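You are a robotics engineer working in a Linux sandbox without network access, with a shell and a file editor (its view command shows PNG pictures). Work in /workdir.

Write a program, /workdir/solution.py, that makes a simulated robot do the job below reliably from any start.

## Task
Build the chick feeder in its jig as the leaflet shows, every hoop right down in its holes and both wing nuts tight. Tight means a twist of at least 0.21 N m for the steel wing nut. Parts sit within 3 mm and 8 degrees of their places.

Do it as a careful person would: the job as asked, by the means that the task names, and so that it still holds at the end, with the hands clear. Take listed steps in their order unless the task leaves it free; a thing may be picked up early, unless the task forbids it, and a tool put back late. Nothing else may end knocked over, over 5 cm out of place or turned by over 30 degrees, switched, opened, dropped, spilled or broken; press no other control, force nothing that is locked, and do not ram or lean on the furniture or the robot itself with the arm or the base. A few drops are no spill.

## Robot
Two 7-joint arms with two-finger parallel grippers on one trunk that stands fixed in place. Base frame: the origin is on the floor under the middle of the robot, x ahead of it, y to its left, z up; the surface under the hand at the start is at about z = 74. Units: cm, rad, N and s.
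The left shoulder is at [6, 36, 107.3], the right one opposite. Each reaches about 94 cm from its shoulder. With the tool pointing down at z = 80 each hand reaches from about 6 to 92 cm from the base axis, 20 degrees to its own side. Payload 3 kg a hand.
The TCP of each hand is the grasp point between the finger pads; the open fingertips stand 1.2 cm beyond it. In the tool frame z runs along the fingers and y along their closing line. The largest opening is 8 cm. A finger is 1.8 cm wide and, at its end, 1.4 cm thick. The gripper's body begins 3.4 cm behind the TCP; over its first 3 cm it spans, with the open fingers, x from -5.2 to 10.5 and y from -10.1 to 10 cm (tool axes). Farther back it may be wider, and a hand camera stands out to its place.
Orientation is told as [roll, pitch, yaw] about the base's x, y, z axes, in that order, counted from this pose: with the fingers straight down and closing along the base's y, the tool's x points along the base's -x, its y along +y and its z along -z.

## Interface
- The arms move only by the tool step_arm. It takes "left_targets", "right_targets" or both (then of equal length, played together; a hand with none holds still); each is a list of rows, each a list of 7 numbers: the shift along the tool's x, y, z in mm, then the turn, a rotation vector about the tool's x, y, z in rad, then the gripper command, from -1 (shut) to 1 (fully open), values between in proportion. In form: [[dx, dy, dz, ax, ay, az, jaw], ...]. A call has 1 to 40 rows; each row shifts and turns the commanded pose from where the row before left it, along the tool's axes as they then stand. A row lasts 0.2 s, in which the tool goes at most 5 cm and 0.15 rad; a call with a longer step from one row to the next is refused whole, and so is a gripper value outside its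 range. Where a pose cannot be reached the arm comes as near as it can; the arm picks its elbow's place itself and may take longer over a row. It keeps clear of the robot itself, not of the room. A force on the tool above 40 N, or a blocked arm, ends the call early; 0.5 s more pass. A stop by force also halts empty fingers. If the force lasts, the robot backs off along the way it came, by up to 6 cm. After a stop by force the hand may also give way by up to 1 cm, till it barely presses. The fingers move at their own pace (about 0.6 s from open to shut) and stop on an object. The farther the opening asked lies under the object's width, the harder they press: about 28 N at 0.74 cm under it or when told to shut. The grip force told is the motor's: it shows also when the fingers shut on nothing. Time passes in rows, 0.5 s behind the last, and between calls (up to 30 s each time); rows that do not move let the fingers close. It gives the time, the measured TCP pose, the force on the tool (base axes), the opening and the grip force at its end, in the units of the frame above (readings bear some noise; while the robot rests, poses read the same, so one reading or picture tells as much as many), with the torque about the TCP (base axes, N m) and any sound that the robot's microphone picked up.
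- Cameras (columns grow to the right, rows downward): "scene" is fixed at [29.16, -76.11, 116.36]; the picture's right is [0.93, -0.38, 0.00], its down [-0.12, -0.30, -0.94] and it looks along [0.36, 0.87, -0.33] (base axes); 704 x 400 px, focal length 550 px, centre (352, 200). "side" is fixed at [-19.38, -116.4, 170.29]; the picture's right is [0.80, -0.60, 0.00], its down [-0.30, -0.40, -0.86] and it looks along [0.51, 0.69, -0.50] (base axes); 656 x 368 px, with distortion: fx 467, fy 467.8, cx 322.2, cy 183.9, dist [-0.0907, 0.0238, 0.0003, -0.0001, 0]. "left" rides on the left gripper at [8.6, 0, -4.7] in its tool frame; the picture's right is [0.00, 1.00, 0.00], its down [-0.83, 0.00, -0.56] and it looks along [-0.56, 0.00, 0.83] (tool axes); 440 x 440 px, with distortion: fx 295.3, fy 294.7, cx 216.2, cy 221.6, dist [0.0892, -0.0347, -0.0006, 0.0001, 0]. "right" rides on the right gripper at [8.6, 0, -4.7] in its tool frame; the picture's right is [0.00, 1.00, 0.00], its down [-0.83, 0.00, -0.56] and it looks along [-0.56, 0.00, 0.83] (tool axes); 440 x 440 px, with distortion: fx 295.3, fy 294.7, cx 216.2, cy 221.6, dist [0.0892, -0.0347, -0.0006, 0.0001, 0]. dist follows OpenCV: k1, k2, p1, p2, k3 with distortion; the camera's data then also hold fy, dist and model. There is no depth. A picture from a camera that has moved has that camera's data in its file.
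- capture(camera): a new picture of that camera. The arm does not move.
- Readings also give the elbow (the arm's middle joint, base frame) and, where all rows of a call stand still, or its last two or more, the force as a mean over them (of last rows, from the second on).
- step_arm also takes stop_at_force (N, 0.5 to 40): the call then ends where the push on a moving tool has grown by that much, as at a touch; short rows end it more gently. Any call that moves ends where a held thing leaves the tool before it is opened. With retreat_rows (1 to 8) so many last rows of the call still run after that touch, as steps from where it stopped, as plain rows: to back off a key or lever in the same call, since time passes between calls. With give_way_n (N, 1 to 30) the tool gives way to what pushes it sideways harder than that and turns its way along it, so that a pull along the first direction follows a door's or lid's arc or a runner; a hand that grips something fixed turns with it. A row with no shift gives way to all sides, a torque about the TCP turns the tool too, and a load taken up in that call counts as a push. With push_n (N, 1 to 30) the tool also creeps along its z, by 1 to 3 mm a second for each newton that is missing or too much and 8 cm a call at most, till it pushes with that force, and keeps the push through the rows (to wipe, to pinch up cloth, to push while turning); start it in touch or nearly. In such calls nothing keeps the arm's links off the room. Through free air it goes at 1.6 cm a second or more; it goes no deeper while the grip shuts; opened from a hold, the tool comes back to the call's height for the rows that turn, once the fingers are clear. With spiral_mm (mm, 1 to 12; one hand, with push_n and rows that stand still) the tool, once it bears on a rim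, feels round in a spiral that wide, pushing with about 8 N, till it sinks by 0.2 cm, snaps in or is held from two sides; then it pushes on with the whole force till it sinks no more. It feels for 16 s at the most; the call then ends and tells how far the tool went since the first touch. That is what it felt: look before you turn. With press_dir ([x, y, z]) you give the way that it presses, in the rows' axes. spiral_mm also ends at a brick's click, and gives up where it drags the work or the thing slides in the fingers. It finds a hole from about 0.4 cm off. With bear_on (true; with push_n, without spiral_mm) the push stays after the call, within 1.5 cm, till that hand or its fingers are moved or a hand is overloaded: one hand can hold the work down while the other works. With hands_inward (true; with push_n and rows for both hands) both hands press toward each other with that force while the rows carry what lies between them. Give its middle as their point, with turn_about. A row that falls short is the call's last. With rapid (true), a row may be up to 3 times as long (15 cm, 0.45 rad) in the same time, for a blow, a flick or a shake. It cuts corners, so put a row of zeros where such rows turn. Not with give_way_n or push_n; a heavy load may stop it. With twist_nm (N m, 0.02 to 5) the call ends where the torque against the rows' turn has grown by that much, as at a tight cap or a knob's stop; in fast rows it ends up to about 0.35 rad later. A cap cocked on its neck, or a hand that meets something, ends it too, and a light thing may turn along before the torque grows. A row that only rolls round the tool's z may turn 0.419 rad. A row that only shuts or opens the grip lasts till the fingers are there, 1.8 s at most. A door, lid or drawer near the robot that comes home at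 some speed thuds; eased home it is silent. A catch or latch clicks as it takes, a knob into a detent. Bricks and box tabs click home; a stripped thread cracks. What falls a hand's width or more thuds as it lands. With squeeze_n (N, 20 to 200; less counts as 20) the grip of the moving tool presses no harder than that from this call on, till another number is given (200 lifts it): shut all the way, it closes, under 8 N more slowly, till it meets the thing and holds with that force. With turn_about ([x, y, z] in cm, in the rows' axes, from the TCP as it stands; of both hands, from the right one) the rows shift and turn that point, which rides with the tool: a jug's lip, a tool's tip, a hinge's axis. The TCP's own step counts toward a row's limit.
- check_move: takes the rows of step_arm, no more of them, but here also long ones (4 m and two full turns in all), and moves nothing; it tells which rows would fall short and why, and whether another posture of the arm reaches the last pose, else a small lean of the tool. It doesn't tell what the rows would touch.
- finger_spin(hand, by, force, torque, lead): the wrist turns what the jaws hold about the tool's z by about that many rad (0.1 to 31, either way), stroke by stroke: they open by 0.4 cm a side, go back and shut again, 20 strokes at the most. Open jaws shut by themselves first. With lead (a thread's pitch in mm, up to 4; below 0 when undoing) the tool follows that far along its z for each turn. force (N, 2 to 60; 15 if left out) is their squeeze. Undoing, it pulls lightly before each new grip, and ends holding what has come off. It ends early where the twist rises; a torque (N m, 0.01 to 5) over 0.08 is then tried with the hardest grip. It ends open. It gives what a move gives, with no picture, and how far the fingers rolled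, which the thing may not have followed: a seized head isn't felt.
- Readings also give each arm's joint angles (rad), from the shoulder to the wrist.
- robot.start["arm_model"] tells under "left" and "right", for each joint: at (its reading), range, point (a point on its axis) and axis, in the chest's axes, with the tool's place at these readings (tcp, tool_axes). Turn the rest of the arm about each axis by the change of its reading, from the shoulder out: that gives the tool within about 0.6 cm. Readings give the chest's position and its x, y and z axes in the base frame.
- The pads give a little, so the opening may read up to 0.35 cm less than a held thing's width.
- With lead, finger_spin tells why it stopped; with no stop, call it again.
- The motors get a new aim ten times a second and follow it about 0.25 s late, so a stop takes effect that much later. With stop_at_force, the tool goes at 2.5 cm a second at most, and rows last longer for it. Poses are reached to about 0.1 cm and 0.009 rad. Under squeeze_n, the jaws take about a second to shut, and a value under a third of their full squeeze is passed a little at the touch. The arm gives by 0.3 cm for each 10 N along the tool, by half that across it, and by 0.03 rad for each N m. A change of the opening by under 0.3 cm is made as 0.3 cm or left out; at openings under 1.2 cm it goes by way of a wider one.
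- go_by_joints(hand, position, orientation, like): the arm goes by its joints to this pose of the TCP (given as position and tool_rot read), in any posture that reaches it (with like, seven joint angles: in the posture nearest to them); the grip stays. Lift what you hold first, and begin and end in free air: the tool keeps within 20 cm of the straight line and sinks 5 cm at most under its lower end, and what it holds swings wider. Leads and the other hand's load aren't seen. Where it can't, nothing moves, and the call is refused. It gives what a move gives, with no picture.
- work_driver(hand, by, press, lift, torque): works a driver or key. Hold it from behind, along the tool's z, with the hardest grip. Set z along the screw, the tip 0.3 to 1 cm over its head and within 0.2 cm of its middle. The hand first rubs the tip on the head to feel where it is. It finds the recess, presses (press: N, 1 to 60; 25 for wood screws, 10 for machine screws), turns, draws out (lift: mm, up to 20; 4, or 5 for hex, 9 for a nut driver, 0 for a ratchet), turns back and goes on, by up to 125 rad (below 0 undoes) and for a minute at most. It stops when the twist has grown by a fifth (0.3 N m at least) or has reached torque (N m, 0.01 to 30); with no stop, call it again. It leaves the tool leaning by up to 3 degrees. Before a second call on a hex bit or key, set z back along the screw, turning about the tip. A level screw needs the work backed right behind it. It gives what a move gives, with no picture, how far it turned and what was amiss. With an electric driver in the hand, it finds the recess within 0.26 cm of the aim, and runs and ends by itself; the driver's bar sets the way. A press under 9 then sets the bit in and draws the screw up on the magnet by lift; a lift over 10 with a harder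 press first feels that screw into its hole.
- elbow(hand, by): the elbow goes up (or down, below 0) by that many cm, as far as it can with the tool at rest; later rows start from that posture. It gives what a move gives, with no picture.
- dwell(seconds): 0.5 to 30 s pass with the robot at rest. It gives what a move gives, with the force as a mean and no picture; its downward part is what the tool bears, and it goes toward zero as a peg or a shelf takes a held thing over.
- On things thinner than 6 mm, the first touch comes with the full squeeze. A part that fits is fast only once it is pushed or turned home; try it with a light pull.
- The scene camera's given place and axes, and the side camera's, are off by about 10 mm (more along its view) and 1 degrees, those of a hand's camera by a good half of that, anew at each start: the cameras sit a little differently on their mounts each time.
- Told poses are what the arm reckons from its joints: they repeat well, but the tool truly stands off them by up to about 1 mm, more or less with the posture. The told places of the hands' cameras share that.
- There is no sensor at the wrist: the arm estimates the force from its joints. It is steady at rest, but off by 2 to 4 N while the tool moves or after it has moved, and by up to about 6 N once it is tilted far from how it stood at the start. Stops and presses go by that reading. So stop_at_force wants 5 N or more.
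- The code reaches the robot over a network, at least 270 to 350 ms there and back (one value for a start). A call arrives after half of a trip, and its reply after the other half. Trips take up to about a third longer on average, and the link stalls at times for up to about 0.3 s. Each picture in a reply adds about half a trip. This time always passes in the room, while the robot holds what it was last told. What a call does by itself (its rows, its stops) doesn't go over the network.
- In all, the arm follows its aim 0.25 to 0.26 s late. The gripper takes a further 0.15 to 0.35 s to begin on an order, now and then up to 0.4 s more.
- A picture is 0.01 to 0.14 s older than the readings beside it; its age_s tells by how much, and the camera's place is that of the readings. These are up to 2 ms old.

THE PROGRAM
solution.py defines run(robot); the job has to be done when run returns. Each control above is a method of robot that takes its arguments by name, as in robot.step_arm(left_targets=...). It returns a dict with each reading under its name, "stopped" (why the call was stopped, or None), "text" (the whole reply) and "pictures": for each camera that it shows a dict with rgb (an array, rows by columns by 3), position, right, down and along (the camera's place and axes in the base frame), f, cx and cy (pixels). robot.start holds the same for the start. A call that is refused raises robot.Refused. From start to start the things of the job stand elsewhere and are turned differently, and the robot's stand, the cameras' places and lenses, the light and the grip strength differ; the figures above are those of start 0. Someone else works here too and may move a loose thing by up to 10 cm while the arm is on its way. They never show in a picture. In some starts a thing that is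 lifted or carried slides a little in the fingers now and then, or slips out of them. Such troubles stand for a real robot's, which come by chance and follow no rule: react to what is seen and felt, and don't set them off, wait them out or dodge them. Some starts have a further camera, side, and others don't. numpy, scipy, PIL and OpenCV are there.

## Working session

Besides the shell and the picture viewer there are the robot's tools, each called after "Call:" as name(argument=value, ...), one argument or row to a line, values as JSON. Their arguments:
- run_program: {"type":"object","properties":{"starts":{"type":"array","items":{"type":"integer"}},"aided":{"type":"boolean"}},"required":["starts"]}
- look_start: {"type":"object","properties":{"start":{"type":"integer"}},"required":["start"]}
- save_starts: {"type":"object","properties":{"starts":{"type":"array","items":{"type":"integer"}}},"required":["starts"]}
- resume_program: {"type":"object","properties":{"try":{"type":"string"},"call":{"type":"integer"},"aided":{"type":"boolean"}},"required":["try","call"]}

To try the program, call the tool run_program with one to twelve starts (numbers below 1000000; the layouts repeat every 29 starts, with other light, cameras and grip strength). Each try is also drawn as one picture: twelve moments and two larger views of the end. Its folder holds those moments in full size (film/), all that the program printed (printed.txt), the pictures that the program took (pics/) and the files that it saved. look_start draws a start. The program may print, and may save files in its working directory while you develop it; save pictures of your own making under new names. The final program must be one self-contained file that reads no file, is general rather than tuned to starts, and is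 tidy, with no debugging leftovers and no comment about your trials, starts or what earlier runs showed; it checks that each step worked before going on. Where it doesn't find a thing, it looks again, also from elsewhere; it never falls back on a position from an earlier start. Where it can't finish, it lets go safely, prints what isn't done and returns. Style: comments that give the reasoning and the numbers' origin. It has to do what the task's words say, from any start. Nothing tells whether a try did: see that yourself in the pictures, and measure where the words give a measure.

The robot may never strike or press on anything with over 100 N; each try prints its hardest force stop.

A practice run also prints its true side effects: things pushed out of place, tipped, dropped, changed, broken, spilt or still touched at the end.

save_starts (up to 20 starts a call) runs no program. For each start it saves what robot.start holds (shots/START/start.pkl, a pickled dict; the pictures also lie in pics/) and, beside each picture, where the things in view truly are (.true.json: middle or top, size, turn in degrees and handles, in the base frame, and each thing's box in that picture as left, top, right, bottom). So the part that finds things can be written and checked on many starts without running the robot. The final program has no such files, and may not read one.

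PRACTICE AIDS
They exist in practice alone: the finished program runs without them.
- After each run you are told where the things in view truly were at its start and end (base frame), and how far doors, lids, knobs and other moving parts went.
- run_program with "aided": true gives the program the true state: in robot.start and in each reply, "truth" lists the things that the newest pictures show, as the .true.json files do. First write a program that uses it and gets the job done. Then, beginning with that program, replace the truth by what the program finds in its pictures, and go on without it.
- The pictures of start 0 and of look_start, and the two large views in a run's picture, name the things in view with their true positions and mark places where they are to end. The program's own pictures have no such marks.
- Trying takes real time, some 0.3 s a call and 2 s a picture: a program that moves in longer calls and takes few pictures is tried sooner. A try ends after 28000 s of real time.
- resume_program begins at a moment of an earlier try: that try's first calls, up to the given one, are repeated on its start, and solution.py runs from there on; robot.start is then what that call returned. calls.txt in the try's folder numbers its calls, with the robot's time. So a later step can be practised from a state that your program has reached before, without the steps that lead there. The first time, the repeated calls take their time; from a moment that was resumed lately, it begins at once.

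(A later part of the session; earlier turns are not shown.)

```bash
cd /workdir && cat src/90_run.py dev/harness.py dev/e20.py dev/e23.py; cat dev/st.py
```

```text
# ------------------------------------------------------------------- the job

def prepare(bench):
    """Calibrates both cameras and finds every part."""
    trough = None
    for hand in bench.hands:
        hand.move(Pose(at_height(hand.aim.p, max(hand.aim.p[2], BENCH + 26)), hand.aim.R))
    for hand in (bench.right, bench.left):
        other = bench.other(hand)
        other.follow(other.swing(bench.parking(other)))
        calibrate(hand, trough or find_trough(hand))
        trough = hand.trough
    bench.height = (bench.left.trough.p[2] + bench.right.trough.p[2]) / 2 - RIM
    bench.trough = bench.add("trough", TROUGH, trough)
    bench.trough.seat = Pose([0, 0, 0])
    survey(bench, ["leaflet", "rack", "block", "bar", "bracket", "bracket", "nut", "nut"])


def build_in(bench, kind, seats):
    """Puts a thing of some kind into one of some equally good seats."""
    # Hoops go from left to right on the bench as on the trough, so each arm works on its own side.
    things, handling = loose(bench, kind)[:1 if kind == "hoop" else None], HANDLING[kind]
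    choice = plan_seating(bench, things, seats)
    if choice is None and (kind == "bar" and draw_out(bench, things[0]) or make_room(bench, things[0])):
        choice = plan_seating(bench, things, seats)
    if choice is None:
        raise Mishap(things[0], "is out of the hands' reach")
    hand, thing, hold, seat = choice
    pick(bench, hand, thing, hold, handling)
    insert(bench, hand, seat, handling)
    above = hand.aim

    def look():
        if norm(hand.aim.p - above.p) > 1:
            bench.travel(hand, above)
        return look_at_work(bench, hand, watch_from(bench, hand, thing, seat) if handling.watched else None)

    if not make_sure(bench, hand, thing, look):
        thing.seat = None
        raise Mishap(thing, "is not in its place")


def crooked_hoops(bench):
    """Pairs of a hoop that has fallen over in its holes and how far its top stands from its place, along the trough."""
    leans = []
    for hand in bench.hands:
        views = close_looks(bench, hand, bench.trough, hand.trough([5.6 * hand.sign, 0, 2]), 2, 19)
        for view in views:
            follow_trough(bench, hand, view, bench.blockers([bench.trough]))
        for hoop in bench.things:
            if hoop.name == "hoop" and hoop.seat is not None and hoop.seat.p[0] * hand.sign > 0:
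                pose, _ = as_built(bench, hand, hoop, views)
                leans.append((hoop, hand.trough.inv()(pose.p)[0] - hoop.seat.p[0]))
    return [(hoop, lean) for hoop, lean in leans if abs(lean) > 0.45]


def tip_hoop(bench, hoop, lean):
    """Lays the fingertips on a leaning hoop and draws it just past upright, where the holes' other wall holds it.

    Shutting the jaws on it would jog the trough and fell the others.
    """
    # Its top stands 6.5 mm off when it has fallen over, and at most 1 mm on the far side once it is upright.
    start = 0.65 * np.sign(lean)
    touch = hoop.seat.p + [start - 0.3 * np.sign(hoop.seat.p[0]), 0, 0.15 + FINGERTIP]
    cloud = bench.cloud([hoop])
    higher = cloud[cloud[:, 2] > hoop.top + 0.5]
    hand, tool = min(((hand, hand.trough @ Pose(touch, down(yaw))) for hand in bench.hands for yaw in (0, 180)),
                     key=lambda way: effort(bench, *way, 0, higher) + norm(way[0].aim.p - way[1].p) / 20)
    hand.jaw = 0.0
    drag(bench, hand, tool, hand.trough.R[:, 0] * (-0.22 * np.sign(lean) - start), 0.16)


def set_hoops_right(bench):
    """The work on the nuts jogs the trough, and the hoops fall over as far as their holes let them: 7.7 degrees."""
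    for _ in range(6):
        crooked = crooked_hoops(bench)
        if not crooked:
            return
        for hoop, lean in crooked:
            tip_hoop(bench, hoop, lean)


def lay_bar(bench):
    """Lays the bar in the forks as they now stand.  It bars the way to the hoops, so they are seen to first."""
    one, other = (t.seat([UPRIGHT, 0, SLOT_BOTTOM + PIN_RADIUS]) for t in bench.things if t.name == "bracket")
    seats = either_way(flat((one + other) / 2, bearing(one - other)))
    for again in (False, True, True):
        if again:                        # laying it has jogged a hoop over, so it goes back onto the bench
            bar = next(t for t in bench.things if t.name == "bar")
            bar.seat = None
            find_again(bench, bar)
        set_hoops_right(bench)
        persist(bench, lambda: build_in(bench, "bar", seats))
        if not crooked_hoops(bench):
            return
    print("some hoops still lean as far as their holes let them")


def stand_clear(bench):
    """Puts down whatever a hand still holds, and takes both hands away from the work."""
    for hand in bench.hands:
        try:
            if hand.held:
                put_aside(bench, hand)
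            bench.park(hand)
        except (Trouble, Mishap, bench.robot.Refused) as trouble:
            print(f"the {hand.side} hand stays where it is: {trouble}")


def run(robot):
    bench = Bench(robot)
    steps = [("finding the parts", prepare, ()), ("standing the wing nuts up", stand_nuts_up, ())]
    for kind in ("partition", "hoop", "bracket"):
        steps += [(f"{kind} {i + 1}", build_in, (kind, seats)) for i, seats in enumerate(SEATS[kind])]
    steps += [(f"{hand.side} wing nut", screw_on, (hand, seats)) for hand, seats in zip(bench.hands, SEATS["nut"])]
    steps += [("spinner bar", lay_bar, ())]
    try:
        while steps:
            _, step, arguments = steps[0]
            persist(bench, lambda: step(bench, *arguments))
            del steps[0]
        print("the chick feeder is built")
    except Exception as trouble:         # whatever it is, the hands still have to let go safely
        note(__import__("traceback").format_exc())
        print(f"{trouble}.  Not done: {', '.join(name for name, _, _ in steps)}")
    stand_clear(bench)


# ---- dev harness
import pickle, time
np.set_printoptions(suppress=True,precision=3,linewidth=200)
LOG=[]; TAG=['']
_look=Hand.look
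def _logged(s,at=None):
    r=s.robot.capture(camera=s.side); pic=r['pictures'][s.side]
    import sys
    LOG.append(dict(tag=TAG[0] or sys._getframe(1).f_code.co_name,side=s.side,pic=pic,p=s.pose.p,R=s.pose.R,q=s.joints,open=s.opening,truth=r.get('truth'),mount=s.mount.copy(),hues=s.hues,aim=(s.aim.p,s.aim.R),hold=s.held and (s.held.name,s.hold.p,s.hold.R),t=s.reply['time_s'],trough=None if s.trough is None else (s.trough.p,s.trough.R)))
    s.truth=r.get('truth')
    LOG[-1]['at']=at and (at.pose.p,at.pose.R,at.opening)
    return View(pic,s.mount,s.opening,s.hues,(at or s).solids())
Hand.look=_logged
def show(s,tag=''):
    print(tag,s.side[0],'t%.0f'%s.reply['time_s'],s.pose.p,np.round(np.degrees(s.reply[s.side+'_tool_rot']),1),'F',s.force,'M',s.moment,'op',s.opening,(s.reply['stopped'] or '')[:90])
def dump(): pickle.dump(LOG,open('log.pkl','wb'))
job=run
def run(robot):
    try: main(robot)
    finally: dump()

NOTES=[]; NOW=[0]; TRACE=[]
_read=Hand.read
def _rd(s,reply):
    _read(s,reply); NOW[0]=reply['time_s']
    import sys
    f=sys._getframe(2); who=[]
    while f and len(who)<4: who.append(f.f_code.co_name); f=f.f_back
    TRACE.append('%6.1f %s %s %s o%.2f F%s M%s %s'%(NOW[0],s.side[0],s.pose.p,np.round(np.degrees(reply[s.side+'_tool_rot']),1),s.opening,s.force,s.moment,'<'.join(who)))
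    if reply.get('stopped'): note('STOP '+reply['stopped'][:110]+' %s F%s'%(s.pose.p,s.force))
Hand.read=_rd
def note(t): NOTES.append('%4.0f #%d %s'%(NOW[0],len(LOG)-1,t))
_dump=dump
def dump():
    _dump(); open('notes.txt','w').write('\n'.join(NOTES)+'\n'); open('trace.txt','w').write('\n'.join(TRACE)+'\n')

# ---- checkpoints for resume_program
MARKS=[]
def _pp(P): return None if P is None else (P.p.tolist(),P.R.tolist())
def _pq(P): return None if P is None else Pose(*P)
def _pname(part): return next(k for k,v in globals().items() if v is part)
def mark(B,label):
    T=B.things; ix=lambda t: None if t is None or t not in T else T.index(t)
    MARKS.append(dict(label=label,t=NOW[0],height=B.height,things=[(t.name,_pname(t.part),_pp(t.pose),ix(t.holder),_pp(t.seat),getattr(t,'tight',False)) for t in T],
      hands=[dict(mount=h.mount.tolist(),trough=_pp(h.trough),hues=None if h.hues is None else [x.tolist() for x in h.hues],aim=_pp(h.aim),jaw=h.jaw,held=ix(h.held),hold=_pp(h.hold)) for h in B.hands]))
def restore(robot,S):
    B=Bench(robot); B.height=S['height']
    for n,p,P,_,seat,tight in S['things']: t=B.add(n,globals()[p],_pq(P)); t.seat=_pq(seat); t.tight=tight
    for t,row in zip(B.things,S['things']): t.holder=None if row[3] is None else B.things[row[3]]
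    B.trough=next(t for t in B.things if t.name=='trough')
    for h,d in zip(B.hands,S['hands']):
        h.mount=np.array(d['mount']); h.trough=_pq(d['trough']); h.hues=[np.array(x) for x in d['hues']]; h.aim=_pq(d['aim']); h.jaw=d['jaw']
        h.held=None if d['held'] is None else B.things[d['held']]; h.hold=_pq(d['hold'])
    return B
_dump2=dump
def dump():
    _dump2(); pickle.dump(MARKS,open('marks.pkl','wb'))
def truths(h,name): return [t for t in (h.truth or []) if name in t['name']]
# the real job, from the start or from a restored state
BB=[None]; DEPTH=[0]; SKIP=[0,99]
_persist=persist
def dev_persist(B,step):
    BB[0]=B
    if DEPTH[0]==0:
        SKIP[0]-=1
        if SKIP[0]>=0: return
        SKIP[1]-=1
        if SKIP[1]<0: raise Trouble('enough')
    DEPTH[0]+=1
    try: return _persist(B,step)
    finally: DEPTH[0]-=1
_find_again=find_again
def dev_find_again(B,t):
    mark(B,'mishap:%d'%(B.things.index(t) if t in B.things else -1)); print('  at',np.round(t.pose.p,1),'t',NOW[0]); return _find_again(B,t)
def main(robot):
    global persist,Bench,find_again
    persist=dev_persist; find_again=dev_find_again
    if robot.start['time_s']>1:
        S=min(STATES,key=lambda S:abs(S['t']-robot.start['time_s'])); B=restore(robot,S); Bench=lambda r:B
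        n=sum(t.seat is not None for t in B.things)-1
        SKIP[0]=(2+n if n or all(t.part is NUT for t in B.things if t.name=='nut') else 1); SKIP[1]=S['n']
        if S['label'].startswith('mishap:'):
            try: _find_again(B,B.things[int(S['label'][7:])])
            except Trouble as e: print(e); return
    job(robot)
    B=BB[0]
    B.left.look(); print([t['tilt'] for t in truths(B.left,'hoop')], NOW[0])
# the real job with drops thrown in; a failed step is skipped
import sys
PLAN={('nut','set_down'):2,('partition','insert'):1,('bracket','insert'):2,('nut','insert'):2,('bar','insert'):1}
RNG=[None]; DEPTH=[0]; BB=[None]; OUT=[]
_travel=Bench.travel
def dev_travel(B,h,goal,polite=True,within=0.0):
    t=h.held; who=sys._getframe(1).f_code.co_name
    if t is None or PLAN.get((t.name,who),0)<1 or sys._getframe(2).f_code.co_name not in('stand_up','build_in','screw_on'): return _travel(B,h,goal,polite,within)
    PLAN[t.name,who]-=1; rng=RNG[0]=RNG[0] or np.random.default_rng(int(abs(B.left.mount[0]*1e7)))
    if who=='set_down':
        goal=Pose(B.trough.pose([h.sign*rng.uniform(0,19),rng.uniform(-3,3),rng.uniform(4,9)]),h.aim.R)
        if h.slack(goal)<1: goal=Pose(goal.p,down())
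    B.make_way(h,goal); path=B.route(h,goal); path+=path[-1:]*4
    k=len(path)-3 if who=='set_down' or (t.name=='nut' and rng.random()<.7) else int(rng.integers(len(path)//3,len(path)-3))
    if k>36: h.follow(path[:k-10]); path=path[k-10:]; k=10
    rows=h.rows(path[:k+4],h.aim)
    for r in rows[k:]: r[6]=(h.opening+1.0)/4-1
    h.read(h.robot.step_arm(**{h.side+'_targets':rows})); h.aim=h.pose; h.jaw=h.opening; h.held=None; t.pose=h.pose@h.hold
    note('DROP %s %s'%(t.name,np.round(B.trough.pose.inv()(t.middle),1))); OUT.append(t.name[:3])
    raise Mishap(t,'was let fall')
Bench.travel=dev_travel
_persist=persist
def dev_persist(B,step):
    BB[0]=B; DEPTH[0]+=1
    try: return _persist(B,step)
    except Trouble as e:
        note('FAILED %s'%e); OUT.append('FAILED(%s @%d)'%(e,NOW[0]))
        for h in B.hands:
            if h.held: put_aside(B,h)
        if sum('FAILED' in o for o in OUT)>3: raise
    finally: DEPTH[0]-=1
_find_again=find_again
def dev_find_again(B,t):
    mark(B,'mishap:%d'%(B.things.index(t) if t in B.things else -1)); return _find_again(B,t)
def main(robot):
    global persist,find_again,print
    persist=dev_persist; find_again=dev_find_again; p=print; print=lambda *a:note('P '+' '.join(map(str,a)))
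    try: job(robot)
    finally: p(' '.join(OUT))
STATES=[{'label': 'step', 't': 627.2, 'height': float(74.03084416300402), 'things': [('trough', 'TROUGH', ([59.020279548234086, -1.9507099467152713, 79.3561579551909], [[-0.002865579316736089, -0.999995894219161, 0.0], [0.999995894219161, -0.002865579316736089, 0.0], [0.0, 0.0, 1.0]]), None, ([0.0, 0.0, 0.0], [[1.0, 0.0, 0.0], [0.0, 1.0, 0.0], [0.0, 0.0, 1.0]]), False), ('leaflet', 'LEAFLET', ([82.07375778207228, -2.03813169847944, 74.03084416300402], [[0.05777984560169531, 0.8895179634117135, 0.45323204014072227], [-0.9983293491840476, 0.05148221939770708, 0.026231500979587506], [0.0, -0.4539904997395467, 0.8910065241883677]]), None, None, False), ('rack', 'RACK', ([72.60299634950694, 12.845790964674386, 74.03084416300402], [[0.08240254746147806, -0.9965991271177489, 0.0], [0.9965991271177489, 0.08240254746147806, 0.0], [0.0, 0.0, 0.9999999999999999]]), None, None, False), ('hoop', 'HOOP', ([71.77176491985556, 1.722131415844828, 80.23084416300402], [[-0.996023882125105, -0.08908662209577009, 0.0], [0.08908662209577009, -0.996023882125105, 0.0], [0.0, 0.0, 0.9999999999999997]]), 2, None, False), ('hoop', 'HOOP', ([72.05498364144053, 4.828191835839591, 80.23084416300402], [[-0.9967282266897511, -0.08082599903437238, 0.0], [0.08082599903437238, -0.9967282266897511, 0.0], [0.0, 0.0, 1.0000000000000002]]), 2, None, False), ('hoop', 'HOOP', ([59.03231498136439, -6.150692702435747, 83.5761579551909], [[-0.999995894219161, 0.0028655793167358667, 0.0], [-0.0028655793167358667, -0.999995894219161, 0.0], [0.0, 0.0, 1.0]]), None, ([-4.199999999999999, -7.105427357601002e-15, 4.219999999999999], [[2.221188080423153e-16, -1.0, 0.0], [1.0, 2.2197004650819418e-16, 0.0], [0.0, 0.0, 1.0]]), False), ('hoop', 'HOOP', ([59.02429135927753, -3.350704198622097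, 83.5761579551909], [[-0.9999958942191609, 0.0028655793167358663, 0.0], [-0.0028655793167358663, -0.9999958942191609, 0.0], [0.0, 0.0, 1.0]]), None, ([-1.4, -7.105427357601002e-15, 4.219999999999999], [[2.22062822928837e-16, -0.9999999999999999, 0.0], [0.9999999999999999, 2.2202597094573082e-16, 0.0], [0.0, 0.0, 1.0]]), False), ('hoop', 'HOOP', ([59.016267737190645, -0.550715694808446, 83.5761579551909], [[-0.999995894219161, 0.0028655793167358667, 0.0], [-0.0028655793167358667, -0.999995894219161, 0.0], [0.0, 0.0, 1.0]]), None, ([1.4, 7.105427357601002e-15, 4.219999999999999], [[2.219035183413861e-16, -1.0, 0.0], [1.0, 2.2218523424324533e-16, 0.0], [0.0, 0.0, 1.0]]), False), ('hoop', 'HOOP', ([59.00824411510379, 2.2492728090052045, 83.5761579551909], [[-0.9999958942191612, 0.002865579316735867, < truncated 6382 characters >5005, 0.0], [0.0005006036965845007, -0.9999998746979615, 0.0], [0.0, 0.0, 1.0]]), None, ([-6.999999999999999, -1.4210854715202004e-14, 4.219999999999999], [[2.2206585145214293e-16, -0.9999999999999999, 0.0], [0.9999999999999999, 2.2202334036756463e-16, 0.0], [0.0, 0.0, 1.0]]), False), ('hoop', 'HOOP', ([64.1409594368012, -11.206185157940077, 83.49367607630576], [[-0.9999998746979618, -0.0005006036965845009, 0.0], [0.0005006036965845008, -0.999999874697962, 0.0], [0.0, 0.0, 1.0]]), None, ([-4.2, 0.0, 4.219999999999999], [[2.2203352077635752e-16, -1.0000000000000004, 0.0], [1.0000000000000002, 2.220556827564503e-16, 0.0], [0.0, 0.0, 1.0]]), False), ('hoop', 'HOOP', ([64.14236112715163, -8.406185508785784, 83.49367607630576], [[-0.9999998746979616, -0.0005006036965845007, 0.0], [0.0005006036965845007, -0.9999998746979616, 0.0], [0.0, 0.0, 1.0]]), None, ([-1.3999999999999995, 0.0, 4.219999999999999], [[2.2203462316838e-16, -1.0, 0.0], [1.0, 2.220545826005603e-16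, 0.0], [0.0, 0.0, 1.0]]), False), ('hoop', 'HOOP', ([64.14376281750206, -5.606185859631491, 83.49367607630576], [[-0.9999998746979614, -0.0005006036965845005, 0.0], [0.0005006036965845005, -0.9999998746979615, 0.0], [0.0, 0.0, 1.0]]), None, ([1.4000000000000004, 0.0, 4.219999999999999], [[2.2200592418774188e-16, -0.9999999999999999, 0.0], [0.9999999999999998, 2.2208319145087255e-16, 0.0], [0.0, 0.0, 1.0]]), False), ('hoop', 'HOOP', ([64.1451645078525, -2.8061862104771995, 83.49367607630576], [[-0.9999998746979616, -0.0005006036965845007, 0.0], [0.0005006036965845007, -0.9999998746979616, 0.0], [0.0, 0.0, 1.0]]), None, ([4.199999999999999, 0.0, 4.219999999999999], [[2.220645572144714e-16, -1.0, 0.0], [1.0, 2.2202429487911468e-16, 0.0], [0.0, 0.0, 1.0]]), False), ('hoop', 'HOOP', ([64.14656619820292, -0.006186561322907735, 83.49367607630576], [[-0.9999998746979615, -0.0005006036965845004, 0.0], [0.0005006036965845007, -0.9999998746979615, 0.0], [0.0, 0.0, 0.9999999999999998]]), None, ([6.999999999999999, 1.4210854715202004e-14, 4.219999999999999], [[2.221040551661888e-16, -0.9999999999999999, 0.0], [0.9999999999999999, 2.2198494369174302e-16, 0.0], [0.0, 0.0, 0.9999999999999998]]), False), ('hoop', 'HOOP', ([64.14796788855338, 2.793813087831384, 83.49367607630576], [[-0.9999998746979616, -0.0005006036965845007, 0.0], [0.0005006036965845007, -0.9999998746979616, 0.0], [0.0, 0.0, 1.0]]), None, ([9.799999999999999, -1.4210854715202004e-14, 4.219999999999999], [[2.2199304093160923e-16, -1.0, 0.0], [1.0, 2.220960866847419e-16, 0.0], [0.0, 0.0, 1.0]]), False), ('block', 'BLOCK', ([63.253916151770774, 22.11383445854863, 73.98471328096423], [[0.3780018980385911, -0.9258048201857789, 0.0], [0.9258048201857789, 0.3780018980385911, 0.0], [0.0, 0.0, 0.9999999999999999]]), None, None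, False), ('partition', 'PARTITION', ([64.14586535302772, -1.406186385900054, 80.39367607630577], [[-0.9999998746979615, -0.0005006036965845005, 0.0], [0.0005006036965845005, -0.9999998746979615, 0.0], [0.0, 0.0, 0.9999999999999998]]), None, ([5.599999999999999, 0.0, 1.1200000000000045], [[2.220365804733855e-16, -0.9999999999999999, 0.0], [0.9999999999999999, 2.2205262689279843e-16, 0.0], [0.0, 0.0, 0.9999999999999998]]), False), ('partition', 'PARTITION', ([64.14025859162598, -12.60618498251722, 80.39367607630577], [[-0.9999998746979615, -0.0005006036965845005, 0.0], [0.0005006036965845007, -0.9999998746979615, 0.0], [0.0, 0.0, 1.0]]), None, ([-5.599999999999998, 0.0, 1.1200000000000045], [[2.2205243265697754e-16, -0.9999999999999999, 0.0], [0.9999999999999999, 2.2203636954721708e-16, 0.0], [0.0, 0.0, 1.0]]), False), ('bar', 'BAR', ([64.5567277721999, -33.01191652532174, 74.83471328096422], [[-0.9976292651597514, -0.0688175071970391, 0.0], [0.0688175071970391, -0.9976292651597514, 0.0], [0.0, 0.0, 0.9999999999999999]]), None, None, False), ('bracket', 'BRACKET', ([45.538453926922124, -8.906529580594205, 73.98471328096423], [[-0.9790500222501499, 0.2036198760729924, 0.0], [-0.2036198760729924, -0.9790500222501499, 0.0], [0.0, 0.0, 0.9999999999999999]]), None, None, False), ('bracket', 'BRACKET', ([75.0635585099338, -10.440774154955045, 73.98471328096423], [[0.25681193328660507, 0.9664613964983785, 0.0], [-0.9664613964983785, 0.25681193328660507, 0.0], [0.0, 0.0, 0.9999999999999999]]), None, None, False), ('nut', 'NUT', ([40.57270657528497, -21.646442165946656, 74.03497005035145], [[0.7176527366950172, -0.6964011412355325, 0.0], [0.6964011412355324, 0.7176527366950172, 0.0], [0.0, 0.0, 0.9999999999999999]]), None, None, False), ('nut', 'NUT', ([44.928002237283586, 0.8551777318388419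, 74.03497005035145], [[-0.9426917058047969, -0.3336650233495296, 0.0], [0.3336650233495295, -0.942691705804797, 0.0], [0.0, 0.0, 0.9999999999999998]]), None, None, False)], 'hands': [{'mount': [0.039477334519314816, 0.2960597823696307, 0.45549793895576185, -0.006062547285330203, -0.007329958672907778, -0.0017640964958646065], 'trough': ([64.14306197232685, -7.006185684208638, 79.27367607630576], [[0.0005006036965842786, -0.9999998746979616, 0.0], [0.9999998746979616, 0.0005006036965842786, 0.0], [0.0, 0.0, 1.0]]), 'hues': [[-0.03771641477942467, -0.03776700794696808], [0.34646478295326233, 0.14734670519828796]], 'aim': ([62.76755844586555, -13.782484839170344, 86.67799382726712], [[-0.9999882854378785, 0.0013773031076905402, 0.004640261109191001], [0.0012634174101142557, 0.9997000815712895, -0.024457119266266626], [-0.00467255427574093, -0.024450970175150834, -0.9996901106313067]]), 'jaw': 1.1, 'held': None, 'hold': ([-1.3522772282777709, -0.002804901583820296, -0.29602614061532506], [[0.9999928175192092, -0.0026704103386943814, -0.002689575917555037], [-0.0026679542015474633, -0.9999960211258244, 0.0009163803237157918], [-0.002692012327561488, -0.0009091980764620984, -0.9999959632060949]])}, {'mount': [-0.12552315101241773, -0.5057807760337287, 0.5785757909490717, 0.0025181130368427743, 0.005997683154871271, 0.0015565520747883822], 'trough': ([63.97748916536136, -6.952152507919438, 79.25650580575264], [[-0.0010615149572134608, -0.9999994365928392, 0.0], [0.9999994365928392, -0.0010615149572134608, 0.0], [0.0, 0.0, 1.0]]), 'hues': [[-0.00738860759884119, -0.02569764479994774], [0.37942034006118774, 0.1604076325893402]], 'aim': ([57.32736252515965, -22.75110438518421, 93.38037050387356], [[-0.5532082369448647, -0.788224239286755, 0.26956111584791986], [-0.7083246699754558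, 0.6153880234119744, 0.3457943645365979], [-0.4384481822068829, 0.00035950232956761933, -0.8987563976281655]]), 'jaw': 8.0, 'held': None, 'hold': ([-1.3612415289624398, -3.6275127636024198e-16, 0.8823390722234459], [[-0.0012840524902928499, -0.13916717730859815, 0.9902680687415703], [-0.9999574368076398, 0.00922629790839578, -4.1341388593286785e-17], [-0.009136508211381475, -0.9902259197712724, -0.13917310096006566]])}], 'n': 2}, {'label': 'step', 't': 1787.5, 'height': float(74.02656139229833), 'things': [('trough', 'TROUGH', ([59.086416689894094, -12.036052561662682, 79.41420277766464], [[0.0014331647231636824, -0.9999989730189107, 0.0], [0.9999989730189107, 0.0014331647231636824, 0.0], [0.0, 0.0, 0.9999999999999999]]), None, ([0.0, 0.0, 0.0], [[1.0, 0.0, 0.0], [0.0, 1.0, 0.0], [0.0, 0.0, 1.0]]), False), ('leaflet', 'LEAFLET', ([85.35984709415882, -16.353182738944348, 74.02656139229833], [[0.020961028545948553, 0.8908107642685187, 0.45389075507839266], [-0.9997802935056762, 0.018676413188138778, 0.00951610782463009], [0.0, -0.45399049973954686, 0.891006524188368]]), None, None, False), ('rack', 'RACK', ([74.00852332825289, 3.9488292682815485, 74.02656139229833], [[0.28857989383502847, -0.9574558187583192, 0.0], [0.9574558187583192, 0.28857989383502847, 0.0], [0.0, 0.0, 0.9999999999999999]]), None, None, False), ('hoop', 'HOOP', ([59.07237167560709, -21.83604249724801, 83.63420277766464], [[-0.9999989730189107, -0.0014331647231639044, 0.0], [0.0014331647231639044, -0.9999989730189107, 0.0], [0.0, 0.0, 0.9999999999999999]]), None, ([-9.799999999999999, 0.0, 4.22], [[2.220446049250313e-16, -1.0, 0.0], [1.0, 2.220446049250313e-16, 0.0], [0.0, 0.0, 1.0]]), False), ('hoop', 'HOOP', ([59.076384536831945, -19.03604537279506, 83.63420277766464], [[-0.9999989730189107, -0.0014331647231639044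, 0.0], [0.0014331647231639044, -0.9999989730189107, 0.0], [0.0, 0.0, 0.9999999999999999]]), None, ([-7.0, 0.0, 4.22], [[2.220446049250313e-16, -1.0, 0.0], [1.0, 2.220446049250313e-16, 0.0], [0.0, 0.0, 1.0]]), False), ('hoop', 'HOOP', ([59.0803973980568, -16.236048248342108, 83.63420277766464], [[-0.9999989730189107, -0.0014331647231639044, 0.0], [0.0014331647231639044, -0.9999989730189107, 0.0], [0.0, 0.0, 0.9999999999999999]]), None, ([-4.199999999999999, 0.0, 4.22], [[2.220446049250313e-16, -1.0, 0.0], [1.0, 2.220446049250313e-16, 0.0], [0.0, 0.0, 1.0]]), False), ('hoop', 'HOOP', ([59.08441025928166, -13.436051123889158, 83.63420277766464], [[-0.9999989730189107, -0.0014331647231639044, 0.0], [0.0014331647231639044, -0.9999989730189107, 0.0], [0.0, 0.0, 0.9999999999999999]]), None, ([-1.4, 0.0, 4.22], [[2.220446049250313e-16, -1.0, 0.0], [1.0, 2.220446049250313e-16, 0.0], [0.0, 0.0, 1.0]]), False), ('hoop', 'HOOP', ([59.088423120506526, -10.636053999436207, 83.63420277766464], [[-0.9999989730189107, -0.0014331647231639044, 0.0], [0.0014331647231639044, -0.9999989730189107, 0.0], [0.0, 0.0, 0.9999999999999999]]), None, ([1.4, 0.0, 4.22], [[2.220446049250313e-16, -1.0, 0.0], [1.0, 2.220446049250313e-16, 0.0], [0.0, 0.0, 1.0]]), False), ('hoop', 'HOOP', ([59.092435981731384, -7.836056874983258, 83.63420277766464], [[-0.9999989730189107, -0.0014331647231639044, 0.0], [0.0014331647231639044, -0.9999989730189107, 0.0], [0.0, 0.0, 0.9999999999999999]]), None, ([4.199999999999999, 0.0, 4.22], [[2.220446049250313e-16, -1.0, 0.0], [1.0, 2.220446049250313e-16, 0.0], [0.0, 0.0, 1.0]]), False), ('hoop', 'HOOP', ([59.09644884295624, -5.036059750530307, 83.63420277766464], [[-0.9999989730189107, -0.0014331647231639044, 0.0], [0.0014331647231639044, -0.9999989730189107, 0.0], [0.0, 0.0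, 0.9999999999999999]]), None, ([7.0, 0.0, 4.22], [[2.220446049250313e-16, -1.0, 0.0], [1.0, 2.220446049250313e-16, 0.0], [0.0, 0.0, 1.0]]), False), ('hoop', 'HOOP', ([59.1004617041811, -2.2360626260773575, 83.63420277766464], [[-0.9999989730189107, -0.0014331647231639044, 0.0], [0.0014331647231639044, -0.9999989730189107, 0.0], [0.0, 0.0, 0.9999999999999999]]), None, ([9.799999999999999, 0.0, 4.22], [[2.220446049250313e-16, -1.0, 0.0], [1.0, 2.220446049250313e-16, 0.0], [0.0, 0.0, 1.0]]), False), ('block', 'BLOCK', ([48.57383006347306, 14.519073613422147, 74.02656139229833], [[-0.401796762067415, -0.915728869257785, 0.0], [0.915728869257785, -0.401796762067415, 0.0], [0.0, 0.0, 1.0]]), None, None, False), ('partition', 'PARTITION', ([59.07839096744438, -17.636046810568583, 80.53420277766465], [[-0.9999989730189107, -0.0014331647231639044, 0.0], [0.0014331647231639044, -0.9999989730189107, 0.0], [0.0, 0.0, 0.9999999999999999]]), None, ([-5.6, 0.0, 1.1199999999999997], [[2.220446049250313e-16, -1.0, 0.0], [1.0, 2.220446049250313e-16, 0.0], [0.0, 0.0, 1.0]]), False), ('partition', 'PARTITION', ([59.09444241234381, -6.436058312756782, 80.53420277766465], [[-0.9999989730189107, -0.0014331647231639044, 0.0], [0.0014331647231639044, -0.9999989730189107, 0.0], [0.0, 0.0, 0.9999999999999999]]), None, ([5.6, 0.0, 1.1199999999999997], [[2.220446049250313e-16, -1.0, 0.0], [1.0, 2.220446049250313e-16, 0.0], [0.0, 0.0, 1.0]]), False), ('bar', 'BAR', ([81.28611813893683, -28.929826003115476, 74.87656139229833], [[-0.059308275775215503, -0.9982397149104872, 0.0], [0.9982397149104874, -0.059308275775215503, 0.0], [0.0, 0.0, 1.0]]), None, None, False), ('bracket', 'BRACKET', ([59.11013556606245, 4.513930441800291, 75.56420277766465], [[0.0014331647231636824, -0.9999989730189107, 0.0], [0.9999989730189107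, 0.0014331647231636824, 0.0], [0.0, 0.0, 0.9999999999999999]]), None, ([16.55, 0.0, -3.85], [[1.0, 0.0, 0.0], [0.0, 1.0, 0.0], [0.0, 0.0, 1.0]]), False), ('bracket', 'BRACKET', ([59.062697813725734, -28.586035565125655, 75.56420277766465], [[-0.0014331647231638049, 0.9999989730189107, 0.0], [-0.9999989730189107, -0.0014331647231638049, 0.0], [0.0, 0.0, 0.9999999999999999]]), None, ([-16.55, 0.0, -3.85], [[-1.0, -1.2246467991473532e-16, 0.0], [1.2246467991473532e-16, -1.0, 0.0], [0.0, 0.0, 1.0]]), False), ('nut', 'NUT', ([59.062697813725734, -28.586035565125655, 75.73420277766465], [[-0.4944794913721702, -0.8691892961906051, 0.0], [0.8691892961906051, -0.4944794913721702, 0.0], [0.0, 0.0, 0.9999999999999999]]), None, ([-16.55, 0.0, -3.6799999999999997], [[0.8684797329862726, -0.49572467498813544, 0.0], [0.49572467498813544, 0.8684797329862726, 0.0], [0.0, 0.0, 1.0]]), False), ('nut', 'NUT', ([59.11013556606245, 4.513930441800291, 75.73420277766465], [[0.5401740378723601, 0.8415533309355206, 0.0], [-0.8415533309355206, 0.5401740378723601, 0.0], [0.0, 0.0, 0.9999999999999999]]), None, ([16.55, 0.0, -3.6799999999999997], [[-0.8407783083007168, 0.541379567670396, 0.0], [-0.541379567670396, -0.8407783083007168, 0.0], [0.0, 0.0, 1.0]]), False)], 'hands': [{'mount': [0.07213698802262909, 0.2855081639600284, -0.010981073956800586, -0.009730452731301983, -0.004757473542136983, 0.004996108443637767], 'trough': ([59.155749987501, -11.961093967029136, 79.3534002873196], [[-0.0018327708525124886, -0.9999983204740908, 0.0], [0.9999983204740908, -0.0018327708525124886, 0.0], [0.0, 0.0, 1.0]]), 'hues': [[0.027103645727038383, 0.0031746756285429], [0.42281240224838257, 0.192902609705925]], 'aim': ([39.984, 42.016, 104.011936835379], [[-0.9999986399983536, 0.0004055978136165474, 0.0015985905848353206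], [0.00040239854767026417, 0.9999979167990694, -0.0020011179207338496], [-0.0015993989037033577, -0.0020004719286805224, -0.9999967200122258]]), 'jaw': 8.0, 'held': None, 'hold': ([0.640238810475779, -0.04074416944701653, 1.776874613352149], [[4.667984184296102e-07, 0.9063091412004406, -0.42261535771467107], [0.9999949349404471, 0.0013446689589154846, 0.002884780553173959], [0.0031827807387788147, -0.42261321848932737, -0.9063045500629785]])}, {'mount': [0.6977917070951738, 0.4319214797830706, 1.2032316666061842, 0.0009984616986957863, 0.00360689535603976, -0.0021841766402861795], 'trough': ([59.086416689894094, -12.036052561662682, 79.41420277766464], [[0.0014331647231636824, -0.9999989730189107, 0.0], [0.9999989730189107, 0.0014331647231636824, 0.0], [0.0, 0.0, 0.9999999999999999]]), 'hues': [[0.014720670878887177, -0.012157954275608063], [0.4076305031776428, 0.1774885356426239]], 'aim': ([59.118089022563105, -18.782121198768753, 92.5184959041562], [[0.0012762969261848082, -0.9999991789175505, 0.00011502339095889151], [-0.9960626098770514, -0.001281468752681592, -0.08864330230057928], [0.08864337691600087, -1.4353247423225027e-06, -0.9960634275621542]]), 'jaw': 8.0, 'held': None, 'hold': ([0.01604901531418697, -4.17, 9.824196135876008], [[-2.220446049250313e-16, -1.0, 0.0], [-1.0, 2.220446049250313e-16, 0.0], [0.0, 0.0, -1.0]])}], 'n': 1}]
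```

```bash
cd /workdir && sed -n 148,272p src/60_handle.py; tail -25 runs/043_start191/calls.txt | cut -c1-200; cat runs/043_start191/printed.txt | cut -c1-400
```

```text
    # The newest picture that shows enough of it tells whether it is still there.
    seen = [support([view], thing.part.outline.placed(pose), boxes(pose)) for view in views[::-1]]
    share, count = next((found for found in seen if found[1] >= 15), seen[0])
    note(f"refit {thing.name} {share:.2f} {count} moved {np.round(pose.p - thing.pose.p, 2)} {angle_between(pose.R, thing.pose.R):.1f}")
    if thing.name == "nut" and on_feeder(bench, pose.p) and (share < 0.65 or count < 15):
        return thing.pose                # steel on steel, or behind a wall; the jaws will tell
    return pose if share > 0.5 and count >= 8 else None


def resight(bench, thing, views):
    pose = refit(bench, thing, views)
    if pose is None:
        raise Mishap(thing, "is not where it was")
    thing.pose = pose


def level_with(pose, like):
    """A pose's place and heading, but tilted like another."""
    return Pose(pose.p, turn(Z, Rotation.from_matrix(pose.R @ like.R.T).as_rotvec(degrees=True)[2]) @ like.R)


def between_hoops(bench, hand, hoop, hold, views):
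    """Where the jaws can come down around a hoop in the rack, in which it and its neighbour may lean by 13 degrees."""
    near = [refit(bench, t, views) or t.pose for t in bench.things
            if t.holder is hoop.holder and t is not hoop and norm(t.pose.p - hoop.pose.p) < 5]
    cloud = np.vstack([pose(HOOP.cloud) for pose in [hoop.pose] + near])
    upright = leaning(hoop.pose, 0)
    tool = upright @ hold.inv()
    off = lambda pose: norm(pose(hold.p) - hoop.pose.p)
    shifted = (tool.shifted(aside * tool.R[:, 1]) for aside in np.arange(-1.6, 1.65, 0.1))
    around = max((pose for pose in shifted if off(pose) < 0.6),
                 key=lambda pose: min(bench.room(hand, [pose], hand.jaw, cloud), 1.2) - 0.5 * off(pose), default=tool)
    if near and bench.room(hand, [around], hand.jaw, cloud) < 0:
        # Two that lean together leave no gap for a finger, so the edge of a fingertip tips this one the other way.
        away = tool.R[:, 1] * np.sign((upright.p - leaning(near[0], 0).p) @ tool.R[:, 1])
        pads = hoop.pose.p + 0.9 * away + pad_height(np.degrees(np.arccos(-tool.R[2, 2]))) * Z
        hand.jaw = 0.0
        drag(bench, hand, Pose(pads - tool.R @ PAD, tool.R), away * (0.6 + (upright.p - hoop.pose.p) @ away), 0.2)
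        raise Mishap(hoop, "leaned against its neighbour")
    return around


def take(bench, hand, thing, hold, handling):
    """Looks at a thing once more and shuts the jaws on it."""
    hand.jaw, views = handling.opening, []
    tool = thing.pose @ hold.inv()
    out, cloud = way_out(tool), bench.cloud()
    above = tool.shifted((thing.top + 3.5 - tool.p[2]) * out)
    # A picture from the side gives what one along the jaws' plane cannot.
    sides = [above.shifted(3 * Z + k * 6 * above.R[:, 1]) for k in (-1, 1)] + [above.shifted(5 * Z)]
    aside = max(sides, key=lambda pose: min(hand.slack(pose), bench.room(hand, [pose], hand.jaw, cloud), 1.5))
    for pose in (aside, above):
        bench.travel(hand, pose)
        views.append(hand.look())
    resight(bench, thing, views)
    upright = leaning(thing.pose, 0) if thing.name == "hoop" else level_with(thing.pose, tool @ hold)
    tool = upright @ hold.inv()
    around = between_hoops(bench, hand, thing, hold, views) if thing.name == "hoop" and thing.holder else tool
    if (hand.move(around.shifted((above.p[2] - around.p[2]) * out)) or hand.move(around.shifted(0.7 * out), 0.5, stop_at_force=10)
            or hand.settle(tool.shifted(0.2 * handling.grounded * Z), out)):
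        hand.move(above)
        raise Mishap(thing, "could not be reached without touching something")
    try:
        if norm(around.p - tool.p) < 0.4:
            resight(bench, thing, views + [hand.look()])
        else:
            thing.pose = upright
        if handling.grounded:
            hand.press(tool.shifted(-0.35 * Z), 5, 0.05)
            note(f"ground {hand.pose.p[2] - tool.p[2]:.2f} {hand.force}")
        hand.grip(0)
        note(f"grip {hand.opening}")
        if not handling.width[0] < hand.opening < handling.width[1]:
            raise Mishap(thing, "was not between the jaws")
    except Mishap:
        hand.grip(handling.opening)
        hand.move(above)
        raise
    # The pads centre and square it; along them it stays where it stood.
    off = hand.pose.inv()(thing.pose(hold.inv()(PAD))) - PAD
    hand.held, hand.hold = thing, hold.shifted(off * [1, 0, 1])


def pick(bench, hand, thing, hold, handling):
    take(bench, hand, thing, hold, handling)
    hand.move(hand.aim.shifted(2 * Z), 0.4)
    thing.holder = None


def let_go(hand, opening):
    """Opens the jaws, at first only a little so that they do not fling the thing over, and leaves upward."""
    thing, hand.held = hand.held, None
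    thing.pose = hand.pose @ hand.hold
    hand.grip(hand.opening + 0.5)
    hand.grip(opening)
    hand.move(hand.aim.shifted((thing.top + 3 - hand.aim.p[2]) * way_out(hand.aim)), 0.6)


def set_down(bench, hand, target, opening):
    """Puts the held thing on the bench."""
    tool = target.shifted((hand.trough.p[2] - RIM - bench.height + 0.15) * Z) @ hand.hold.inv()
    bench.travel(hand, tool.shifted(2.5 * Z))
    hand.move(tool.shifted(1.0 * Z))
    hand.press(tool, 6)                  # it lands early if it has slid down between the pads
    let_go(hand, opening)


def drag(bench, hand, tool, way, step):
    """Lays the fingertips on something, at a tool pose, and draws it along a way.  Returns False if nothing was there."""
    bench.travel(hand, tool.shifted(1.5 * Z))
    hand.move(tool.shifted(0.3 * Z), 0.4)
    touched = hand.press(tool.shifted(-0.35 * Z), 5, 0.05)
    note(f"drag {hand.side} {np.round(tool.p, 1)} {np.round(way, 2)} touch {bool(touched)} {hand.pose.p - tool.p} {hand.force}")
    if touched:
        hand.follow([hand.aim] * 3 + hand.line(hand.aim.shifted(way), step), push_n=6)
    note(f"    drawn {hand.pose.p - tool.p} {hand.force}")
    hand.move(hand.aim.shifted(1.5 * Z), 0.3)
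    return touched


def draw_out(bench, bar):
    """Slides a bar that lies too near the leaflet or the feeder for the hand's wide body to where it can be taken."""
    cloud, targets = bench.cloud([bar]), []
    low = cKDTree(cloud[cloud[:, 2] < bar.top + 1])
    for way in itertools.product((0, -5, 5, -10, 10), np.arange(-10, 10.5, 1)):
483 930.4 s capture
484 933.9 s step_arm
485 934.2 s capture
486 939.5 s step_arm
487 939.9 s capture
488 961.2 s step_arm
489 961.7 s capture
490 966.5 s step_arm
491 973.3 s go_by_joints
492 977.2 s step_arm
493 977.7 s capture
494 979.0 s step_arm
495 981.9 s step_arm
496 983.3 s step_arm
497 984.8 s step_arm
498 986.2 s step_arm
499 986.6 s capture
500 988.9 s step_arm
501 990.8 s step_arm
502 997.5 s step_arm
503 998.6 s step_arm
504 1000.1 s step_arm
505 1003.2 s step_arm
506 1004.3 s step_arm
507 1005.9 s step_arm
the hoop leaned against its neighbour: looking again
the bracket slipped out of the jaws: looking again
the left arm keeps its posture: it found no way there; nothing moved
the left arm is stuck: out of reach.  Not done: bracket 1, bracket 2, left wing nut, right wing nut, spinner bar
the left arm keeps its posture: it found no way there; nothing moved
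the left hand stays where it is: the left arm is stuck: out of reach
```

```bash
cd /workdir && cat dev/e24.py | cut -c1-260; cat runs/046*/printed.txt | cut -c1-500; cat runs/045*/printed.txt | cut -c1-400 | head -30; cat dev/ed.py dev/state.py | cut -c1-220
```

```text
def main(robot):
    h=Hand(robot,'left'); h.jaw=0
    print(h.pose.p,h.joints,h.split(h.pose)[0],h.pose.R[:,2],h.reply['left_elbow'],h.slack(h.pose),h.reply['text'][:600])
    start=h.pose
    for name,goal in (('down',start.shifted(-8*Z)),('up',start.shifted(6*Z)),('upright',Pose(start.p+6*Z,down(h.split(h.pose)[0],20))),('back',Pose([58,10,95],down(-90,-25)))):
        r=robot.check_move(left_targets=h.rows(h.swing(goal)[:40],start))
        print(name,r['text'][:300])
[57.96 35.68 93.64] [ 1.25   0.939 -1.07   1.915  2.85  -0.567 -1.412] 58.49134267600275 [ 0.422  0.693 -0.585] [21.7, 11.88, 122.69] 4.282685235490288 time_s: 997.5
left_position: [57.96, 35.68, 93.64]
left_tool_rot: [0.006, -0.946, 1.016]
left_ft_force: [-0.5, 0.0, 0.3]
left_moment: [0.03, 0.01, -0.08]
left_opening: 3.97
left_grasp_force: 23.5
left_joint angles: [1.25, 0.939, -1.07, 1.915, 2.85, -0.567, -1.412]
left_elbow: [21.7, 11.88, 122.69]
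left hand out of reach, approached as far as the arm can: row 27 (row 27: joint 5, 6 at its end (1 is at the shoulder); short by 1.1 cm and 0.105 rad)
right_position: [39.99, -41.99, 104.09]
right_tool_rot: [-0.002, 0.004, 0.005]
right_ft_force: [-0.3, 1.1, -1.1]
right_moment: [-0.29, 0.04, 0.17]
rig
down every row is in reach
up left hand would fall short: row 1, 2 (row 1: joint 5, 6 at its end (1 is at the shoulder); short by 1.1 cm and 0.017 rad; another posture of the arm reaches the last pose)
upright left hand would fall short: row 1, 2, 3, 4, 5, 6, 7, 8, 9, 10 (row 1: joint 5, 6 at its end (1 is at the shoulder); short by 0.4 cm and 0.07 rad; another posture of the arm reaches the last pose)
back every row is in reach
[58.4   2.12 86.19] [ 0.36   0.471  0.201  2.079  0.688  0.428 -1.705] -92.30887388992195 [25.6, 26.88, 131.79]
-90 -25 [ 0.   -0.42 -0.91] 7 slack 10.4 {'stopped': None, 'every row is in reach': ''} every row is in reach
-120 62 [ 0.44  0.76 -0.47] 17 slack 1.8  every row is in reach
60 -62 [ 0.44  0.76 -0.47] 26 slack -0.1  every row is in reach
-135 62 [ 0.62  0.62 -0.47] 19 slack -1.6  every row is in reach
45 -62 [ 0.62  0.62 -0.47] 24 slack -1.8  every row is in reach
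90 -62 [ 0.    0.88 -0.47] 30 slack 1.4  left hand would fall short: row 25, 26, 27, 28, 29, 30 (row 25: joint 5, 6 at its end (1 is at the shoulder); short by 0.7 cm and 0.087 rad; another posture of the arm reaches the last pose)
def sub(p,a,b,n=1):
    p='/workdir/src/'+p.removesuffix('.py')+'.py'; s=open(p).read(); assert s.count(a)>=1,(p,a[:80]); open(p,'w').write(s.replace(a,b) if n==0 else s.replace(a,b,n))
def between(p,a,b,new):
    p='/workdir/src/'+p.removesuffix('.py')+'.py'; s=open(p).read(); i=s.index(a); j=s.index(b,i+1) if b else len(s); open(p,'w').write(s[:i]+new+s[j:])
"""state.py run start: lists marks.  state.py run:start:mark[:nsteps] ...: writes dev/st.py"""
import sys,pickle,glob,re
def get(run,s):
    d=glob.glob(f'/workdir/runs/{int(run):03d}*_start{s}')[0]
    M=pickle.load(open(d+'/marks.pkl','rb')); calls=[]
    for l in open(d+'/calls.txt'):
        m=re.match(r'\s*(\d+)\D+?([\d.]+)',l)
        if m: calls.append((int(m[1]),float(m[2])))
    return d,M,lambda t:max([n for n,u in calls if u<=t+0.051],default=None)
if ':' not in sys.argv[1]:
    d,M,callno=get(*sys.argv[1:3]); print(' | '.join(f"{i}:{m['label']}@{callno(m['t'])}" for i,m in enumerate(M)))
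else:
    out=[]
    for a in sys.argv[1:]:
        a=a.split(':'); d,M,callno=get(*a[:2]); m=M[int(a[2])]; m['n']=int(a[3]) if len(a)>3 else 99; out.append(m); print(d.split('/')[-1],m['label'],'call',callno(m['t']),m['t'])
    open('/workdir/dev/st.py','w').write('STATES='+repr(out).replace('np.float64','float')+'\n')
```

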